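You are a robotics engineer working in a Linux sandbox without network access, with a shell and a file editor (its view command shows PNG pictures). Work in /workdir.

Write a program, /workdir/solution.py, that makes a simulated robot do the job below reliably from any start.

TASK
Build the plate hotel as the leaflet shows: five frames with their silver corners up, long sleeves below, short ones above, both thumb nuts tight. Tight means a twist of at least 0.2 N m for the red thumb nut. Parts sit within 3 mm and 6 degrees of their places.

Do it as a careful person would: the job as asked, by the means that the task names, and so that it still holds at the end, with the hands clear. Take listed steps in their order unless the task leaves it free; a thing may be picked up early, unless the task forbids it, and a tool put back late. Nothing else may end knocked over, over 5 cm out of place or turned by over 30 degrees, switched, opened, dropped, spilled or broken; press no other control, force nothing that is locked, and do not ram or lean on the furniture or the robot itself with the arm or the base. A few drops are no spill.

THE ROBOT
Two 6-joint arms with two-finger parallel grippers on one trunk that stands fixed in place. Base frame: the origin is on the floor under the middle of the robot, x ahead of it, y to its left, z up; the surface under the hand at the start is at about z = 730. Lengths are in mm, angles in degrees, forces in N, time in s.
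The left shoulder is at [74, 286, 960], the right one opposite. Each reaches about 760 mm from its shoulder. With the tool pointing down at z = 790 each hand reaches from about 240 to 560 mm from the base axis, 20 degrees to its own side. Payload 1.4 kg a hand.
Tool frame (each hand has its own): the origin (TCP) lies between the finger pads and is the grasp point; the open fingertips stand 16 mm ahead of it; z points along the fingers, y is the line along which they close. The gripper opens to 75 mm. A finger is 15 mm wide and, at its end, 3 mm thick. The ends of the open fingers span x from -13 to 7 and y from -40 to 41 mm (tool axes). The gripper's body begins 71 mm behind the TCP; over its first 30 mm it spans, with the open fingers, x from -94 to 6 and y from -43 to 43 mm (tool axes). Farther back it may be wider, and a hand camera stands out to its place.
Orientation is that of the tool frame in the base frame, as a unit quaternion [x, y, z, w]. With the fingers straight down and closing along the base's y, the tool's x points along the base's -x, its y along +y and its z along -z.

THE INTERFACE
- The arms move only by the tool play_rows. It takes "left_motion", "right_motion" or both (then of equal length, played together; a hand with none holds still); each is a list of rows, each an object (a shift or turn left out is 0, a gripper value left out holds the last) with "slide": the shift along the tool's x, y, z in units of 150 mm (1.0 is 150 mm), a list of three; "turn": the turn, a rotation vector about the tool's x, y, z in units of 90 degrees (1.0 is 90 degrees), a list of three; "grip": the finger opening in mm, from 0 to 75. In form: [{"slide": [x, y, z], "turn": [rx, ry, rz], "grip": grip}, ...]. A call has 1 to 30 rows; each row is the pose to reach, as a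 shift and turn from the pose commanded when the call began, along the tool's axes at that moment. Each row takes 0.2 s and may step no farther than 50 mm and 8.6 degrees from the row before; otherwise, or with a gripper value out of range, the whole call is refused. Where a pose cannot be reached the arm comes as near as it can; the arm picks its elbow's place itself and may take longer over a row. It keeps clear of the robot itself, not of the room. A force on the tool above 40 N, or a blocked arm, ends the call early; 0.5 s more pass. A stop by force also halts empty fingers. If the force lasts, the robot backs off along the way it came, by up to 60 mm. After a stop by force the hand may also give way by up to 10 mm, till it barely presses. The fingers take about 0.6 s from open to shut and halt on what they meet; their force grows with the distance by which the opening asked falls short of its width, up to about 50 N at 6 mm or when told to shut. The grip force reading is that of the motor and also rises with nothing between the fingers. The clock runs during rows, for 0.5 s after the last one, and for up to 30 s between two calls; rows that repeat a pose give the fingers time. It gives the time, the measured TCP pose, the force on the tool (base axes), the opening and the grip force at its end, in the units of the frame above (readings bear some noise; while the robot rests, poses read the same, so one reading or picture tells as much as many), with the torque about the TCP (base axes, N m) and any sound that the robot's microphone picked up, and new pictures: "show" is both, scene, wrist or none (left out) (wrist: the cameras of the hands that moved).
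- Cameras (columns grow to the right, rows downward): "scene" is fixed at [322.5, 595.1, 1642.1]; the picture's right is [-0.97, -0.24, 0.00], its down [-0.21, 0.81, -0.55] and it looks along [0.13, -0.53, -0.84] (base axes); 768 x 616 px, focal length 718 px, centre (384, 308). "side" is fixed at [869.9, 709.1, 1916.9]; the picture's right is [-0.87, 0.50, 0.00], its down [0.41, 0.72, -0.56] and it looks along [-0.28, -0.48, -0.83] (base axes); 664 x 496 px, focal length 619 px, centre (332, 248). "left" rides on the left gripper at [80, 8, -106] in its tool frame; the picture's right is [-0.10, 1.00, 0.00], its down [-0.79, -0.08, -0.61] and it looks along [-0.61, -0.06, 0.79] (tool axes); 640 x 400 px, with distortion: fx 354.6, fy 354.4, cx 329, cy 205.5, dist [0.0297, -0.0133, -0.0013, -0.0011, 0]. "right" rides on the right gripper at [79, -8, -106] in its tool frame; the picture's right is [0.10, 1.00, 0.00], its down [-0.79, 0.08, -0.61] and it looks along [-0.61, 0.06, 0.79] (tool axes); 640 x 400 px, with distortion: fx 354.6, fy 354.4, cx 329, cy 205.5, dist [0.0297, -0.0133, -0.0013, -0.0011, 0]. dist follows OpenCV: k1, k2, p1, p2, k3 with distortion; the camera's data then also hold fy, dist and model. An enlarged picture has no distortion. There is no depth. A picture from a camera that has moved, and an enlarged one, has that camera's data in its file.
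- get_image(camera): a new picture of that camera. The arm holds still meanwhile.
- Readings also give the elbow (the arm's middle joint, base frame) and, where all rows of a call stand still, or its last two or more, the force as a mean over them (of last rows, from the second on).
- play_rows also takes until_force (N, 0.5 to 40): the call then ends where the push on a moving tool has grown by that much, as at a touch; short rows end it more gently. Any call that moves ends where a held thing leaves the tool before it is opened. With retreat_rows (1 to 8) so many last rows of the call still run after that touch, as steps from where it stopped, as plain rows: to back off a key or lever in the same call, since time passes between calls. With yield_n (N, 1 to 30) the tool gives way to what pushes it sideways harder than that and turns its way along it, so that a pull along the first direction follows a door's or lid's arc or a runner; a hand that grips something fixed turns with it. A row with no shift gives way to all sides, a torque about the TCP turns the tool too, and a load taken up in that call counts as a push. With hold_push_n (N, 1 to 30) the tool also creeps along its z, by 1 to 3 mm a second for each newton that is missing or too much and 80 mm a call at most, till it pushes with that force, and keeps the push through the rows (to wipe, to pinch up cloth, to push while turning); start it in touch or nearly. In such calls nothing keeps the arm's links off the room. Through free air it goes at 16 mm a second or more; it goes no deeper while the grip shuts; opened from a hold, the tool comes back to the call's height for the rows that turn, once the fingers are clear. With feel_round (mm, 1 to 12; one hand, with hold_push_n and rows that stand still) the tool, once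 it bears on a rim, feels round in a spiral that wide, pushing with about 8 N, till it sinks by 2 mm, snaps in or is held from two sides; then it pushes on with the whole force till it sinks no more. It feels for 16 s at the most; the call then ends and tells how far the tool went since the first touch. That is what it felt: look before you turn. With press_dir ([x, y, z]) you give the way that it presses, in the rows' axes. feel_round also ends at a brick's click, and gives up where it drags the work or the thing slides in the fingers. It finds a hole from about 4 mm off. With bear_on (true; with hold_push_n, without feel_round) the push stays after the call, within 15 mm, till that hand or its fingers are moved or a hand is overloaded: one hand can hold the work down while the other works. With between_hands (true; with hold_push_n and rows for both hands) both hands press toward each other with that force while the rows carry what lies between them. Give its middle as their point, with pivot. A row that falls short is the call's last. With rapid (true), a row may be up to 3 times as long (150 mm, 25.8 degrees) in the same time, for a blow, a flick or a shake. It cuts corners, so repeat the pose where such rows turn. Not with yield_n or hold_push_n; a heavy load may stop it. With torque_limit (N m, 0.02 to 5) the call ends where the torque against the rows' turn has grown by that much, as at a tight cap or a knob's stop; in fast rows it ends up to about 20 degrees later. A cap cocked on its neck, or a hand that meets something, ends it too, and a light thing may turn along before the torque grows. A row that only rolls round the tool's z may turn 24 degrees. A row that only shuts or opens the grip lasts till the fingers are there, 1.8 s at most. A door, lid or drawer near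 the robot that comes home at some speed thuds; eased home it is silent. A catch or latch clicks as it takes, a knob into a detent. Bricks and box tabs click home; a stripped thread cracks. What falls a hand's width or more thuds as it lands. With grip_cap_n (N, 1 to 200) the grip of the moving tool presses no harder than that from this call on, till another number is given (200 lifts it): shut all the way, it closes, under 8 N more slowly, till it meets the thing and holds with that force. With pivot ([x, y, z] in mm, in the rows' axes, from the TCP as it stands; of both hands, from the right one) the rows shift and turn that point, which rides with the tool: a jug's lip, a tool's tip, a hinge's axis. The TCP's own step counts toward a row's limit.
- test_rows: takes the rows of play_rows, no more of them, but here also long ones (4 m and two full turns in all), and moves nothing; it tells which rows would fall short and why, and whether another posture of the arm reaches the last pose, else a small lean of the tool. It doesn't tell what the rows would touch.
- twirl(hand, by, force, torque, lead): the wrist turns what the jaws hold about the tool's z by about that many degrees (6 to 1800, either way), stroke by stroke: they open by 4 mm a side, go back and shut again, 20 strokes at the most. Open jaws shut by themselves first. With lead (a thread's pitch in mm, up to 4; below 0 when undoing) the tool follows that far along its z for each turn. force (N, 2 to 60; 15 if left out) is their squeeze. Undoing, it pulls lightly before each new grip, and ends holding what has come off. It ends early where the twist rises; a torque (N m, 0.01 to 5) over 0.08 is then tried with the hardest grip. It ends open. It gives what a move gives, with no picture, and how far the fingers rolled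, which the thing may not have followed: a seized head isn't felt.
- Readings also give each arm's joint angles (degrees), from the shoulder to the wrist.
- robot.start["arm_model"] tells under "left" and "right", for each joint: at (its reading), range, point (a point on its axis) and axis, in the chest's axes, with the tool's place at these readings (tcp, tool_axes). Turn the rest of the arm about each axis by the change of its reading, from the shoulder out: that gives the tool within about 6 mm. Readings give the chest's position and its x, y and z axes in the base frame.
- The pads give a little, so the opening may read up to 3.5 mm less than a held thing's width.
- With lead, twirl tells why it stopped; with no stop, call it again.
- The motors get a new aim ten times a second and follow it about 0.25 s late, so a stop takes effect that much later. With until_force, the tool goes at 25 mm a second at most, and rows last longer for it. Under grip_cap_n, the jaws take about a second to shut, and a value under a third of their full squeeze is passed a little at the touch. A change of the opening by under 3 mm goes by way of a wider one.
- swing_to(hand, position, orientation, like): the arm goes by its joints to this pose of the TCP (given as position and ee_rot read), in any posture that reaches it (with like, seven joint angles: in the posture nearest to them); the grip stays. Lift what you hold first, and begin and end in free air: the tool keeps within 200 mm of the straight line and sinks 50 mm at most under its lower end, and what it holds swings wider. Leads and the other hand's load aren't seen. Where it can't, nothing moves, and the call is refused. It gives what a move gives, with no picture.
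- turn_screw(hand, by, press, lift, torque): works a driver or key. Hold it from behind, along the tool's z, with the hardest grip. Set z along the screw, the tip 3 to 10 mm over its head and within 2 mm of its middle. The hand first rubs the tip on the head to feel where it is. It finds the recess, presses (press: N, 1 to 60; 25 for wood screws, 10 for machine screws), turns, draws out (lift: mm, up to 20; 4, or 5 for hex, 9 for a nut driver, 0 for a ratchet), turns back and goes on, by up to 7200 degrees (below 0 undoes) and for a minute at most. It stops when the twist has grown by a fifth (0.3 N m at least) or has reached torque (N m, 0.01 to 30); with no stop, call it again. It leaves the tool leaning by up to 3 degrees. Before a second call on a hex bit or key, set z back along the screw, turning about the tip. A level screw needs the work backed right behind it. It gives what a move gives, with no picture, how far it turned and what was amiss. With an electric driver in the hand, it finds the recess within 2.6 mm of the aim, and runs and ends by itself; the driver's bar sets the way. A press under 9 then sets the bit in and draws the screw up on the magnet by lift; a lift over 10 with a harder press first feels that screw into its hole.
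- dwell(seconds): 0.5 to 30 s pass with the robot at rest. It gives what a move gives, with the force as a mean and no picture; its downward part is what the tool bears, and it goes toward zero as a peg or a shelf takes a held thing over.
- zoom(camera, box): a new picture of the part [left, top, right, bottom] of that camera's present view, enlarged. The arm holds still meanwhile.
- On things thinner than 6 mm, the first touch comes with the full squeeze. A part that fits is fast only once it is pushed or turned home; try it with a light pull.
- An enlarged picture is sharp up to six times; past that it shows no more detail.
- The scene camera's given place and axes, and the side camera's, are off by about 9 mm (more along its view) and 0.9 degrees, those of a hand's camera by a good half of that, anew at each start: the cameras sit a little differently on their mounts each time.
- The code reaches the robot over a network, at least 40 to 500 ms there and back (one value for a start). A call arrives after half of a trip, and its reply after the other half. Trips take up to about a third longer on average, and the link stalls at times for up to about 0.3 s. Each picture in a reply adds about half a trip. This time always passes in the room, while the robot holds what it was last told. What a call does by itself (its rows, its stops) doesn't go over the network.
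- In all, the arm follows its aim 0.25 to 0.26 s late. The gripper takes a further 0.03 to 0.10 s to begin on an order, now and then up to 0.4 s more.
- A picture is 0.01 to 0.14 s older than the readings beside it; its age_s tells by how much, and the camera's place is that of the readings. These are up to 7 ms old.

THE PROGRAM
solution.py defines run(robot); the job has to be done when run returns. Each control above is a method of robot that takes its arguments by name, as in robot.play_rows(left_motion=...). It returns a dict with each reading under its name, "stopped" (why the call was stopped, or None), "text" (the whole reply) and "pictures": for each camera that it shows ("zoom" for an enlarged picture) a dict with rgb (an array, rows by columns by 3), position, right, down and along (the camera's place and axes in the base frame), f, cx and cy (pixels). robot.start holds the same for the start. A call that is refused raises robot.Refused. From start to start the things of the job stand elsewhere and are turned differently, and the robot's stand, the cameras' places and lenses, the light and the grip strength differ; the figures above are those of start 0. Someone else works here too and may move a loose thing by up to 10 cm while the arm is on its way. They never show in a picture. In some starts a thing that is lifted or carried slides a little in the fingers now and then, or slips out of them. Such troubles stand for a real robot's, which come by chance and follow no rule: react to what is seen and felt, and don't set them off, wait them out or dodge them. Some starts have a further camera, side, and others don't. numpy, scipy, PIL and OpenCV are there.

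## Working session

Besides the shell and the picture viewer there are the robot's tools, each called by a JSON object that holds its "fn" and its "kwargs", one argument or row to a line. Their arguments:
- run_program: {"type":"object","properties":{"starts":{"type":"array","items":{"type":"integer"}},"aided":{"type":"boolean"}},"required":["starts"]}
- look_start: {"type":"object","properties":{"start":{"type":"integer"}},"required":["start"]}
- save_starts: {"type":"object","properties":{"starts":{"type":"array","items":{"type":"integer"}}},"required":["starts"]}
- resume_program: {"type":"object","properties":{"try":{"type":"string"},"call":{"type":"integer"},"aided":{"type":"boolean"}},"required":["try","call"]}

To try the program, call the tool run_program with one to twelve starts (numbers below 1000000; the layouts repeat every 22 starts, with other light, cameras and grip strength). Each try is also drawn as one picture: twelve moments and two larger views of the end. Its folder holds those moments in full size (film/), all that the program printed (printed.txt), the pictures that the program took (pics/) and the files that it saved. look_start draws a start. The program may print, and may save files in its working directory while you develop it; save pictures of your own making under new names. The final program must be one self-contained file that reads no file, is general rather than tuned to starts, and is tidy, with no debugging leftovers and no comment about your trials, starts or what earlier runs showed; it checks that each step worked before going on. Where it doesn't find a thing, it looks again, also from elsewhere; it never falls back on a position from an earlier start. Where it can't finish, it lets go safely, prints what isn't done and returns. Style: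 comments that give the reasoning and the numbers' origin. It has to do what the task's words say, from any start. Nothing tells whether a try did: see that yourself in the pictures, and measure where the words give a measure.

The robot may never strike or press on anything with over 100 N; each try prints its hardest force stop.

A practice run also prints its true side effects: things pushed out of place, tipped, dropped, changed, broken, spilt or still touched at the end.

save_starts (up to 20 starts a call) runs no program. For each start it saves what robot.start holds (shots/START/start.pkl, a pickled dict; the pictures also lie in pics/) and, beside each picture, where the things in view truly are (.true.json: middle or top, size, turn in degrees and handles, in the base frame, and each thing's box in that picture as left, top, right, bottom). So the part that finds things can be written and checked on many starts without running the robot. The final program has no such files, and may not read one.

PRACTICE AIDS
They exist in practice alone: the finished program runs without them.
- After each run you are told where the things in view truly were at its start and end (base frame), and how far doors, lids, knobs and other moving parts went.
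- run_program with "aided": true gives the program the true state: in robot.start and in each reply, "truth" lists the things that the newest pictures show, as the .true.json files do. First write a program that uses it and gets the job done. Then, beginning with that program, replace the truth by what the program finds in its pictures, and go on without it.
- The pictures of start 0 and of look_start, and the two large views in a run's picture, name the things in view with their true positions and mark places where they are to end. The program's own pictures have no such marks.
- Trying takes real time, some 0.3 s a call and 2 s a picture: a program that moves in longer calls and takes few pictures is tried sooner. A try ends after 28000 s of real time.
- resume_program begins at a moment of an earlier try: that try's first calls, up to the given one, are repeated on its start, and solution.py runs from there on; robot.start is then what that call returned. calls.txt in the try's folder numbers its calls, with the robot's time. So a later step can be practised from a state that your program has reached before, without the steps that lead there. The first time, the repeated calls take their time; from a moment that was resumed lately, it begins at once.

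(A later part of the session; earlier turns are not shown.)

```bash
cd /workdir/dev; cat m6.py
```

```text
# ---------------------------------------------------------------- planning

class Mishap(Exception):
    """A step did not go as planned."""


OTHER = {'left': 'right', 'right': 'left'}
# Gaps are told apart up to FAR.  PAD is the middle of the pads' tips in the tool frame, HOVER the
# height above a grasp from which the hand takes its last look and at which it clears standing sleeves.
FAR, PAD, HOVER = 30., np.array([-2.5, 0, 12.]), 55.
# A rod would roll out from between the very tips, so it is held farther in.
PALM = np.array([-7., 0, 4.])
# The room that the finished hotel takes up, and the room round it in which nothing is set down.
TOWER, YARD = (Slab('dark', [(-102 - m, 102 + m, -52 - m, 52 + m, 0, 218)], [], 8) for m in (0, 23))
# A stacked frame together with the space under it, which no hand is to enter.
STOREY = Slab('dark', [(-68, 68, -47, 47, -40, 12), (-99, 99, -15.5, 15.5, -40, 12)], SILVER_CORNERS, 8)


def beads(a, b, n, radius):
    """n balls in a row from a to b."""
    return np.c_[np.linspace(a, b, n), np.full(n, radius)]


@lru_cache(None)
def hand_balls(side):
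    """Balls (x, y, z, radius) in the tool frame that cover the shut hand, and the way in which each opens."""
    finger = np.concatenate([beads((6 - r, y, z), (x + r, y, z), 4, r) for z, x, y, r in (
        (14.5, -10, 1.5, 2.5), (9, -14, 2, 3), (3, -20, 2.5, 3.5), (-4, -26, 3.5, 4.5), (-13, -34, 5, 6),
        (-24, -43, 8, 8), (-38, -55, 11, 11), (-56, -75, 14, 14))])
    y = 9 * SIGN[side]
    body = np.concatenate([beads((x, -30, -86), (x, 30, -86), 4, 19) for x in (-9, -32, -56, -79)] + [
        beads((0, -38, -63), (0, 38, -63), 6, 10), beads((-89, -38, -76), (-89, 38, -76), 13, 10),
        beads((-44, 0, -115), (-44, 0, -175), 3, 37), beads((5, y, -122), (70, y, -122), 7, 10), [(92, y, -122, 18)]])
    opens = np.outer(np.repeat([.5, -.5, 0], [len(finger), len(finger), len(body)]), [0, 1, 0, 0])
    return np.r_[finger, finger * [1, -1, 1, 1], body], opens


def balls(side, q, opening, held=np.zeros((0, 3))):
    """The balls of a hand, the points that it holds, and its arm, for an array of postures."""
    T, places, axes = chain(side, q)
    shut, opens = hand_balls(side)
    own = np.r_[shut + opens * opening, np.c_[held, np.full(len(held), 2)]]
    own = np.dstack([own[:, :3] @ T[:, :3, :3].transpose(0, 2, 1) + T[:, None, :3, 3], np.tile(own[:, 3], (len(q), 1))])
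    shoulder, elbow, knuckle, wrist = places[:, 1:5].transpose(1, 0, 2)
    links = ((shoulder + elbow) / 2, elbow, 3, 38), (elbow, knuckle, 7, 42), (knuckle, wrist - 70 * axes[:, 4], 3, 40)
    arm = [np.dstack([np.linspace(a, b, n, axis=1), np.full((len(q), n), r)]) for a, b, n, r in links]
    return np.hstack([own] + arm)


def spread(points, poses):
    """Points as balls, at each of an array of poses."""
    X = points @ poses[:, :3, :3].transpose(0, 2, 1) + poses[:, None, :3, 3]
    return np.dstack([X, np.zeros(X.shape[:2])])


class Cloud:
    """Balls as an obstacle."""

    def __init__(self, cloud):
        self.centres, self.radii = cloud[:, :3], cloud[:, 3]
        self.bounds = np.stack([(self.centres.T - self.radii).min(1), (self.centres.T + self.radii).max(1)], -1)

    def distance(self, X):
        return (norm(X[:, None] - self.centres) - self.radii).min(1)


def gap(cloud, shape, T=np.eye(4)):
    """For each row of balls, its least distance from a shape at T."""
    extent = apply(T, corners(*shape.bounds.ravel()))
    centres, reach = cloud[..., :3], cloud[..., 3:] + FAR
    row, column = np.nonzero(((centres + reach > extent.min(0)) & (centres - reach < extent.max(0))).all(-1))
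    out = np.full(len(cloud), FAR)
    for batch in np.array_split(np.arange(len(row)), len(row) // 2000 + 1):
        near = cloud[row[batch], column[batch]]
        np.minimum.at(out, row[batch], shape.distance(apply(inv(T), near[:, :3])) - near[:, 3])
    return out


def holding(p, azimuth, tilt):
    """The tool pose that has its pads at p."""
    return tool(p, azimuth, tilt) @ pose(-PAD)


def bearing(side, p):
    """Distance and direction of a place from a shoulder."""
    d = np.asarray(p)[..., :2] - root(side)[:2]
    return norm(d), np.arctan2(d[..., 1], d[..., 0])


def sweep(start, goal, turn):
    """Poses on the way along the table from one place to another, with this turn on the way."""
    t = np.linspace(0, 1, 9)
    return pose(start[:3, 3] + np.outer(t, (goal - start)[:3, 3]), about(2, yaw_of(start) + t * turn))


class Haul:
    """How a hand holds one of the rods to drag the base.  A rod is round, so the hand need not turn with it."""

    def __init__(self, side, end, height, tilt, aside):
        self.side, self.pad, self.tilt, self.aside = side, np.array([end * SPAN, 0, height, 1]), tilt * DEG, aside * DEG

    def poses(self, way, back=0.):
        """Tool poses for poses of the base; with `back`, so many mm before the rod."""
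        pads = (way @ self.pad)[..., :3]
        azimuth = bearing(self.side, pads)[1] + self.aside
        return tool(pads - back * about(2, azimuth)[..., 0] + back / 3 * UP, azimuth, self.tilt) @ pose(-PALM)


class Grasp:
    """The tool's pose in a part's frame when it holds it (`held`), and when it comes to take it.

    The two differ where the hand comes askew or rolled: the pads then turn the part as they shut.
    Its use is to 'thread' the part, only to 'fetch' it, only to 'tow' it along the table, or to 'rescue' a frame
    that lies astray.  `axes` is the frame in which the pad's place and the angles are given."""

    def __init__(self, pad, azimuth, tilt, width, use, cost=0., askew=0, roll=0, axes=np.eye(4)):
        # A rolled hand comes lower and toward its lower finger, so that both fingers touch at once.
        aside = np.array([abs(roll) / 15, roll * abs(roll) / 500, abs(roll) / 5.5])
        self.coming = axes @ tool(pad - aside, (azimuth + askew) * DEG, tilt * DEG, roll * DEG) @ pose(-PAD)
        self.tilt = np.arctan2(np.sin(tilt * DEG) * np.cos(roll * DEG), np.cos(tilt * DEG))
        self.held = axes @ holding(pad, azimuth * DEG, self.tilt)
        self.width, self.opening = width, width + 18 + abs(askew + roll) / 3
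        self.use, self.cost = use, cost

    def before(self, T, distance):
        """Tool poses on the way in to T: from straight above, but along the fingers where a frame may lean."""
        return T @ pose(-distance * UP) if self.use == 'rescue' else shifted(T, distance * UP)


def pitch_of(T):
    """How a part at T rests, as its turn about its own y: 0 upright, 90 or 270 lying, 180 on its head."""
    return round(np.arctan2(-T[2, 0], T[2, 2]) / (90 * DEG)) % 4 * 90


@lru_cache(None)
def grasps(kind, side, pitch):
    """The grasps for a kind of part that rests at a pitch.

    A tilted hand reaches farther and can follow a part farther down its rod, but its camera hangs lower;
    some 38 degrees serve both ends best.  A frame that lies astray has no pitch."""
    if kind == 'frame':
        # Across an ear and the short bar behind it, a frame can't droop and the rod passes between the fingers.
        spots = [((75.5, 0, 11), 47, a) for a in (-90, 90)]
        # By a long bar it can only be fetched.
        spots += [((x, 39, 10), 16, a) for x in (-38, 0, 38) for a in (0, 180)]
        if pitch is None:
            # It is taken from either face, or, as it may stand on edge, by both faces of a long bar.
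            ways = [*product(spots, (np.eye(4), upturned(kind))), *product(
                [((x, 0, 0), 6, a) for x in (-38, 0, 38) for a in (0, 180)], [pose((0, 38, 9), about(0, -np.pi / 2))])]
            return [Grasp(pad, azimuth, tilt, width, 'rescue', (width != 47) * (10 + abs(pad[0]) / 4), axes=axes)
                    for (pad, width, azimuth), axes in ways for tilt in (-35, -20, 0, 20, 35, 45, 50, 60)]
        # The tip of an ear comes nearest to the robot, but a frame that is lifted by it would turn in the pads.
        tips = [((75.5, -10, 12.5), 47, 90), ((75.5, 10, 12.5), 47, -90), ((89, 0, 12), 31, 180)]
        return [Grasp(pad, azimuth, tilt, width, 'thread' if azimuth == -90 * SIGN[side] and not askew else 'fetch',
                      abs(tilt - 38) / 3 + abs(askew) + (width != 47) * abs(pad[0]) / 4, askew)
                for pad, width, azimuth in spots for tilt in (22, 28, 34, 40, 45, 50) for askew in (0, -16, 16)
                if tilt > 40 or not askew] + [
            Grasp(pad, azimuth, tilt, width, 'tow', 25 + abs(askew) / 2, askew)
            for pad, width, azimuth in tips for tilt in (49, 52.5) for askew in (0, -15, 15, -30, 30)]
    width, height = 2 * SHAPES[kind].radius, {'long': 28, 'short': 15, 'nut': 13}[kind]
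    if pitch == 0:
        near = [Grasp((0, 0, height), 0, tilt, width, 'thread', abs(tilt - 37) / 2)
                for tilt in (15, 22, 28, 33, 38, 44, 50, 56)]
        # At the end of its reach the hand takes a sleeve by its top, at last rolled to keep its camera off the table.
        # The lower finger then trails by 5 mm, and would squeeze the sleeve out if it ended short of the middle.
        top = SHAPES[kind].height - 4
        far = [Grasp((6, 0, top + 4) if roll else (-2, 0, top), 0, tilt, width, 'fetch', tilt / 2 + roll,
                     roll=roll * SIGN[side])
               for tilt, roll in ((52, 0), (55, 0), (58, 0), (60.5, 0), (64.5, 35), (67.5, 45), (69.5, 45))]
        return near + far
    if kind != 'nut':
        # A lying sleeve is taken from above, and hangs upright once the hand has pitched up toward level.
        return [Grasp((0, 0, height), 0, tilt, width, 'thread', abs(tilt - 75) / 3) for tilt in range(60, 101, 10)] + [
            Grasp((-2, 0, 12), 0, tilt, width, 'fetch', abs(tilt - 75) / 3) for tilt in (110, 120, 130, 136, 142)]
    # At the table a hand can tilt from -38 to 55 degrees, which is just enough to give a nut a quarter turn.
    return [Grasp((0, 0, 5.5 if pitch == 180 else 11.5), 0, pitch + tilt, width, 'fetch')
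            for tilt in (-38, -35, 0, 30, 52, 55)]


def toppled(T):
    """Where a frame comes to rest that is let go at T, with one edge on the table."""
    hull = np.concatenate(SHAPES['frame'].hulls)
    edge, normal = min(apply(T, hull), key=lambda p: p[2]), np.sign(T[2, 2]) * T[:3, 2]
    axis = np.cross(normal, UP)
    T = pose(edge, rot(axis * np.arcsin(min(norm(axis), 1)) / (norm(axis) + 1e-9))) @ pose(-edge) @ T
    return shifted(T, (edge[2] - apply(T, hull)[:, 2].min()) * UP)


def leans(part, T):
    """Whether a part is a frame that would topple if it were let go at T."""
    return part.kind == 'frame' and abs(T[2, 2]) < .95


def backed(T):
    """Tool poses at which a hand has drawn its fingers from under a frame that leans on them."""
    return shifted(T, 25 * UP - 75 * T[..., :3, 2] * [1, 1, 0] / norm(T[..., :2, 2])[..., None])


@lru_cache(None)
def landings(side, grasp):
    """The best poses, about a point of the table, in which a hand can let a rescued frame go; each with its cost.

    No hand can turn a frame right over, but from 12 degrees short of upright it topples the way that it leans.
    One that can only be laid down on its head is turned over in a second go."""
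    tilt, roll = (a.ravel() * DEG for a in np.meshgrid(np.arange(-35, 91, 5), np.arange(-90, 91, 15)))
    T = tool((0, 0, 0), 0, tilt, roll) @ inv(grasp.held)
    low = spread(np.concatenate(SHAPES['frame'].hulls), T)[..., 2].min(1)
    T = shifted(T, np.outer(-low, UP) - T[:, :3, 3] * [1, 1, 0])
    hand = hand_balls(side)[0] + hand_balls(side)[1] * grasp.opening
    clear = (spread(hand[:, :3], T @ grasp.held)[..., 2] - hand[:, 3]).min(1) > 1
    lean = np.arccos(T[:, 2, 2].clip(-1, 1)) / DEG
    # From under a leaning frame the hand backs off level, for which it has to be well tilted.
    fine = clear & (abs(lean - 90) > 12) & ((tilt > 30 * DEG) | (abs(lean - 90) > 80))
    cost = np.where(lean < 90, lean, 400 - lean) / 4 + T[:, 2, 3] / 4 + abs(roll) / DEG / 10 + np.where(fine, 0, np.inf)
    return [(cost[i], T[i]) for i in cost.argsort()[:3] if cost[i] < np.inf]


class Hold:
    """One way to take a part that stands at `stance`: its cost, the arm's balls, the parts in the way."""

    def __init__(self, part, side, grasp, stance, cost, cloud):
        self.part, self.side, self.grasp, self.stance, self.cost, self.cloud = part, side, grasp, stance, cost, cloud
        self.pose, self.blockers, self.shut_in, self.failures = stance @ grasp.coming, [], False, 0

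    def resembles(self, other):
        """Whether another hold is so like this one that it would fail alike."""
        apart = self.pose - other.pose
        return self.side == other.side and norm(apart[:3, 3]) < 25 and abs(apart[:3, :3]).max() < .2

    def can_rest(self, pitch):
        """Whether the hand's tilt allows it to set the part down at this pitch."""
        if self.grasp.use == 'rescue':
            return pitch == 0 and any(T[2, 2] > 0 for _, T in landings(self.side, self.grasp))
        return pitch == pitch_of(self.stance) or -39 * DEG < wrap(self.grasp.tilt - pitch * DEG) < 56 * DEG


class Planner(World):
    """Chooses grasps, places, viewpoints and ways by reach and by clearance."""

    def __init__(self, arms):
        super().__init__(arms)
        self.failed_holds, self.failed_views, self.failed_sites, self.site = [], [], [], None

    @contextmanager
    def supposing(self, part, T):
        """Plan for a while as if a loose part were at T."""
        was, part.rest = part.rest, T @ inv(twist(self.x[self.slots[part]]))
        try:
            yield
        finally:
            part.rest = was

    def base(self):
        return self.loose('base')[0]

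    def held(self, side):
        return next((p for p in self.parts if p.holder == side), None)

    def solid(self, part):
        """A part as an obstacle: a shape and its pose."""
        return STOREY if part.kind == 'frame' and part in self.stack() else part.shape, self.where(part)

    def end(self, side):
        """Each arm serves the rod on its own side; this is the way to that rod along the base's x."""
        return np.sign(self.where(self.base())[1, 0]) * SIGN[side]

    def threaded(self, side):
        """The parts on a side's rod, the frames included."""
        return [p for p in self.stack() if p.rest[0, 3] * self.end(side) > -9]

    def top(self, side):
        """How high the base and what is stacked on it reach at a side's rod."""
        return SHAPES['base'].height + sum(p.shape.height for p in self.threaded(side))

    def due(self):
        """The sides whose rods are ready for the next part."""
        return [side for side in SIGN if self.top(side) <= self.top(OTHER[side])]

    def seat(self, kind, side, foot, azimuth=0.):
        """A part's pose on a side's rod, its foot so high above the table, held from this azimuth."""
        T = self.where(self.base()) @ pose([0, 0, foot], about(2, (self.end(side) < 0) * np.pi))
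        return T if kind == 'frame' else pose(apply(T, [SPAN, 0, 0]), about(2, np.asarray(azimuth, float)))
< truncated lines 285-411 >
...y else 8)
                    elif gaps[i] < 3 and other.kind != 'plate':
                        out[i].blockers.append(other)
        for hold, least in zip(out, fixed):
            hold.failures = sum(map(hold.resembles, self.failed_holds))
            hold.cost += 2 * max(5 - least, 0) + 100 * len(hold.blockers) + 40 * hold.failures
        return sorted((hold for hold, least in zip(out, fixed) if least > .5), key=lambda hold: hold.cost)

    def threading(self, kind, side, held, width):
        """The cost of putting a part that is held so on a side's rod, and the azimuth to do it from."""
        azimuths = bearing(side, self.seat('nut', side, 0)[:3, 3])[1] + np.array([0, -12, 12]) * DEG
        seats = np.array([self.seat(kind, side, ROD_TOP + h, a) for a in azimuths for h in (24, -10)])
        q, cost = self.postures(side, seats @ held)
        cost = cost.reshape(-1, 2).max(1) + np.where(self.clearance(balls(side, q[1::2], width + 16)) > 0, 0, np.inf)
        return cost.min(), azimuths[cost.argmin()]

    def stroke(self, side, held):
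        """The azimuths between which a hand can turn a nut on its rod, the anticlockwise one first."""
        azimuths = bearing(side, self.seat('nut', side, 0)[:3, 3])[1] + np.arange(-75, 76, 5) * DEG
        poses, nuts = self.seat('nut', side, ROD_TOP - 5, azimuths) @ held, [p for p in self.stack() if p.kind == 'nut']
        q, cost = self.postures(side, poses)
        # Within 20 mm of full stretch the elbow turns so much that its lag makes the hand miss the nut's height.
        bad = (cost > 25) | (ik(side, poses)[1] < 20) | (self.clearance(balls(side, q, 44), but=nuts) < 4)
        first, last = (np.argmax(np.r_[half[1:], True]) for half in (bad[15:], bad[15::-1]))
        return azimuths[15 + first], azimuths[15 - last]

    def depth(self, side, held, kind, azimuth, opening):
        """The least height of its foot to which a hand can follow a part down its rod."""
        feet = np.linspace(ROD_TOP - 10, self.top(side) + .5, 30)
        q, cost = self.postures(side, np.array([self.seat(kind, side, foot, azimuth) for foot in feet]) @ held)
        bad = np.isinf(cost) | (self.clearance(balls(side, q, opening)) < 3)
        return feet[np.argmax(np.r_[bad[1:], True])]

    def best_hold(self, part, side):
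        """The cheapest way for a side to take a part and thread it, with its cost."""
        known, best = {}, (np.inf, None)
        for hold in self.holds(part):
            usable = hold.side == side and hold.grasp.use == 'thread' and not hold.shut_in and hold.failures < 3
            if usable and hold.cost < best[0]:
                if hold.grasp not in known:
                    known[hold.grasp] = self.threading(part.kind, side, hold.grasp.held, hold.grasp.width)[0]
                best = min(best, (hold.cost + known[hold.grasp], hold), key=lambda option: option[0])
        return best

    def fetching(self, part):
        """The ways to take a part only to put it elsewhere."""
        return [hold for hold in self.holds(part) if not hold.shut_in]

    def handy(self, part, sides):
        """Whether one of the sides can take a part and thread it, or any hand can right a fallen nut or frame."""
        if part.kind in ('nut', 'frame') and self.where(part)[2, 2] < .7:
            return any(hold.can_rest(0) and hold.cost < 60 for hold in self.fetching(part))
        return min(self.best_hold(part, side)[0] for side in sides) < 90

    def endings(self, holds):
        """The best holds to fetch a part by, each with a pose, about a point of the table, in which it lets go."""
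        holds, options = [hold for hold in holds if not hold.blockers], []
        if holds and holds[0].grasp.use == 'rescue':
            options = [(hold.cost + cost, hold, T) for hold in holds for cost, T in landings(hold.side, hold.grasp)]
            options.sort(key=lambda option: option[0])
            return [(hold, T) for up in (1, -1) for _, hold, T in [o for o in options if up * o[2][2, 2] > 0][:12]]
        for pitch in (0, 90, 270):
            # Of the holds that share a hand and a grasp, the cheapest stands for all.
            first = {}
            for hold in holds:
                if hold.can_rest(pitch):
                    first.setdefault((hold.side, hold.grasp), hold)
            for hold in list(first.values())[:8]:
                middle = hold.part.shape.height / 2
                rise = hold.part.shape.radius if pitch else middle
                options.append((hold, pose(rise * UP, about(1, pitch * DEG)) @ pose(-middle * UP)))
        return options

    def spot(self, hold, ending, sides, keep):
        """A free place at which a hold can let its part go in this pose, and at which it is handy for the sides.

        `keep` lists further shapes, with their poses, that it has to stay clear of."""
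        part, side = hold.part, hold.side
        resting = toppled(ending) if part.kind == 'frame' else ending
        lying = abs(resting[2, 2]) < .7
        grid = np.stack(np.meshgrid(np.arange(220, 700, 20.), np.arange(-480, 481, 20.), TABLE), -1)
        places = pose(grid[self.on_table(grid, 25), None], about(2, np.arange(24) * 15 * DEG)).reshape(-1, 4, 4)
        poses, tools = places @ resting, places @ ending @ hold.grasp.held
        q, cost = self.postures(side, np.array([tools, backed(tools)] if leans(part, ending) else [tools]))
        q, cost = q.transpose(1, 0, 2), cost.max(0) + self.postures(side, shifted(tools, HOVER * UP))[1] / 4
        # A part is easiest to take some 420 mm from the shoulder, a frame across the arm, a lying sleeve along it.
        for served in sides:
            distance, direction = bearing(served, poses[:, :3, 3])
            axis = poses[:, :2, 2 if lying else 1]
            askew = abs(wrap(np.arctan2(axis[:, 1], axis[:, 0]) - direction, np.pi)) / DEG
            cost += (abs(distance - 420) / 5 + askew / 3 * (lying or part.kind == 'frame')) / len(sides)
        cost += norm(poses[:, :3, 3] - hold.stance[:3, 3]) / 40
        places, poses, q, cost = (a[np.isfinite(cost)] for a in (places, poses, q, cost))
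        skin = spread(part.shape.skin, poses)
        others = keep + [(p.shape, self.where(p)) for p in self.parts if p.holder is None and p is not part]
        free = np.min([gap(skin, *other) for other in others], 0)
        fits = (free > 7) & self.on_table(skin[..., :3], 15).all(1)
        cost += (FAR - free) + 60 * (free < 14) + np.where(fits, 0, np.inf)
        order = np.argsort(cost)[:min(np.isfinite(cost).sum(), 600)]
        for stage in range(q.shape[1]):
            order = order[self.clearance(balls(side, q[order, stage], hold.grasp.opening), but=[part]) > .5]
        # Places that differ little from one that has been tried are passed over.
        tried, axis = [], 0 if part.kind == 'frame' else 2
        alike = lambda A, B: norm((A - B)[:3, 3]) < 25 and norm((A - B)[:3, axis]) < .3
        for place, T in zip(places[order], poses[order]):
            if len(tried) < 30 and not any(alike(T, old) for old in tried):
                with self.supposing(part, T), self.supposing(self.base(), self.site):
                    if self.handy(part, sides):
                        return place @ ending
                tried.append(T)
        return None

    def towing(self, hold):
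        """The clearest shift by which a hold can slide its frame 70 mm toward the shoulder."""
        def freedom(shift):
            moves = pose(np.outer([.5, 1], shift))
            hand = balls(hold.side, ik(hold.side, moves @ hold.pose)[0], hold.grasp.opening)
            frame = spread(hold.part.shape.skin, moves @ hold.stance)
            return min(12, *(self.gaps(cloud, but=[hold.part])[1:].min() for cloud in (hand, frame)))

        direction = bearing(hold.side, hold.stance[:3, 3])[1]
        return max(-70 * about(2, direction + np.array([0, -20, 20, -40, 40, -55, 55]) * DEG)[..., 0], key=freedom)

    def station(self):
        """The way along which to drag the base, with the hands' hauls, and the parts to fetch away before that.

        Where the base may stay there are no hauls."""
        start, room = self.where(self.base()), self.room()
        # The base's side clears the peg plate from 110 mm on.
        goals = [flat(room[0, 3] + x, y, yaw * DEG)
                 for x in (110, 145, 180) for y in range(-150, 151, 30) for yaw in (72, 90, 108)]
        turns = [(T, wrap(yaw_of(T) + half - yaw_of(start))) for T in goals for half in (0, np.pi)]
        ways = np.array([sweep(start, T, turn) for T, turn in [(start, 0)] + turns if abs(turn) < 115 * DEG])
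        cost, chores = np.zeros(len(ways)), [[] for _ in ways]
        for i, T in enumerate(ways[:, -1]):
            rods = sorted(apply(T, [(end * SPAN, 0, 0) for end in BOTH]), key=lambda p: -p[1])
            # Beyond 585 mm from its shoulder a hand has no room to turn a nut; it takes frames square to the base.
            far = max(bearing(side, rod)[0] for side, rod in zip(SIGN, rods))
            askew = abs(wrap(yaw_of(T) - np.pi / 2, np.pi)) / DEG
            cost[i] = max(far - 500, 0) + 2 * askew + 300 * (far > 585 or askew > 20)
        # Dragging has to pay for itself, the more so with parts on the rods.
        cost[1:] += 110 + 40 * len(self.stack()) + norm(ways[1:, -1] - start)[:, :3].sum(1) / 20
        for part in self.loose('plate', 'frame', 'long', 'short', 'nut'):
            skins = spread(apply(self.where(part), part.shape.skin), inv(ways.reshape(-1, 4, 4)))
            gaps = TOWER.distance(skins[..., :3]).min(1).reshape(len(ways), -1)
            swept = gaps.min(1) < np.minimum(10, gaps[:, 0] - 2)
            if part.kind == 'plate':
                cost[swept] = np.inf
                continue
            holds = self.holds(part)
            now = min([hold.cost for hold in holds if not hold.shut_in], default=np.inf)
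            cloud = np.array([hold.cloud for hold in holds[::len(holds) // 40 + 1]])
            for i in np.flatnonzero(np.isfinite(cost)):
                if swept[i] or gaps[i, -1] < 1 or holds and gap(cloud, TOWER, ways[i, -1]).max() < 10:
                    # For a frame it is hard to find another place.
                    cost[i] += min(20 + 50 * (part.kind == 'frame') + now / 2, 900)
                    chores[i].append((now, part))
        for site in self.failed_sites:
            cost += 1000 * (norm(ways[:, -1, :3, 3] - site[:3, 3]) < 50) * [bool(some) for some in chores]
        for i in cost.argsort()[:np.isfinite(cost).sum()]:
            first = [part for now, part in sorted(chores[i], key=lambda chore: chore[0]) if now < np.inf]
            hauls = self.hauls(ways[i], first) if i else None
            if hauls or i == 0:
                say('station', i, ways[i, -1, :2, 3], yaw_of(ways[i, -1]) / DEG, cost[i], 'best', cost.min(), 'stay', cost[0], [(p.kind, self.where(p)[:2, 3].round(), round(c, 0)) for c, p in chores[i]])  # DEV
                self.site = ways[i, -1]
                return ways[i], hauls, first

    def hauls(self, way, but):
        """How both hands can drag the base along a way, once the parts `but` are gone; None if they can't.

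        The lower they hold the rods the less the base tips, but the nearer the cameras come to the table."""
        options, own = {side: [] for side in SIGN}, [self.base()] + self.stack()
        heights = [h for h in (90, 110, 135, 165, 195) if h > max(map(self.top, SIGN)) + 25]
        for side in SIGN:
            for height, tilt, aside in product(heights, (42, 50, 58, 64), (-20, 0, 20)):
                haul = Haul(side, np.sign(way[-1, 1, 0]) * SIGN[side], height, tilt, aside)
                q, cost = self.postures(side, np.r_[haul.poses(way[:1], 45), haul.poses(way), haul.poses(way[-1:], 45)])
                if np.isfinite(cost).all():
                    cloud = balls(side, q, 40)
                    if min(gap(c[None], SHAPES['base'], T)[0] for c, T in zip(cloud[1:], way)) > 5:
                        spare = self.clearance(cloud, but + own).min()
                        options[side].append((cost.max() + height / 4 + 3 * max(15 - spare, 0), haul, cloud, spare))
        pairs = product(*([option for option in options[side] if option[3] > 6] for side in SIGN))
        for a, b in sorted(pairs, key=lambda pair: pair[0][0] + pair[1][0])[:150]:
            # The robot's own guard stops the arms while the balls are still 25 mm apart.
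            if all(gap(x[None], Cloud(y + [0, 0, 0, 20]))[0] > 20 for x, y in zip(a[2], b[2])):
                return a[1], b[1]
        return None

    def viewpoint(self, side, points, busy):
        """A posture from which a side's camera sees the points well, across the line of the other, busy hand."""
        aim, worker = points.mean(0), self.cloud(OTHER[side], busy[None])[0]
        azimuth, rise, distance, pitch, aside = (a.ravel() for a in np.meshgrid(
            np.arange(24) * 15 * DEG, np.array([18, 30, 44]) * DEG, [240, 300, 370], np.array([16, 28]) * DEG,
            np.array([-18, 0, 18]) * DEG))
        # The camera looks 38 degrees off the fingers, which fill the far half of its picture.
        eyes = aim - distance[:, None] * tool(aim, azimuth, np.pi / 2 - rise)[:, :3, 2]
        T = tool(eyes, azimuth + aside, np.pi / 2 - rise - pitch) @ pose(-self.mounts[side][:3, 3])
        q, cost = self.postures(side, T)
        line = fk(OTHER[side], busy)[:3, :3] @ [0, 1, 0]
        cost += distance / 12 + rise / DEG / 4 + 15 * abs(aside) - 40 * (about(2, azimuth)[:, :, 0] @ line) ** 2
        q, cost, T, eyes = (a[np.isfinite(cost)] for a in (q, cost, T, eyes))
        cloud = balls(side, q, 75)
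        cost += np.where(np.minimum(self.clearance(cloud), gap(cloud, Cloud(worker + [0, 0, 0, 20]))) > 25, 0, np.inf)
        shown = self.views_of(side, T, points) & ~self.behind(eyes, points, worker[worker[:, 3] > 2])
        cost += 80 * (1 - shown.mean(1)) + 30 * sum(norm(eyes - eye) < 90 for eye in self.failed_views)
        if not np.isfinite(cost).any():
            raise Mishap('the %s hand finds no place to look from' % side)
        return q[cost.argmin()]

    def distrust(self, side):
        """Have later viewpoints keep away from where a hand's camera is now."""
        self.failed_views.append(apply(self.where(side), self.mounts[side][:3, 3]))

    def views_of(self, side, T, points):
        """Which points a hand's camera has in view from each tool pose; it sees 42 by 29 degrees to each side."""
        X = spread(points, inv(T @ self.mounts[side]))
        return (abs(X[..., :2]) < X[..., 2:3] * [.8, .5]).all(-1)

    @staticmethod
    def behind(eyes, points, cloud):
        """Which points the balls hide from each eye."""
        rays = (points - eyes[:, None])[:, :, None]
        to = (cloud[:, :3] - eyes[:, None])[:, None]
        t = np.clip((rays * to).sum(-1) / (rays * rays).sum(-1), 0, 1)
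        return (norm(to - t[..., None] * rays) < cloud[:, 3]).any(-1)
```

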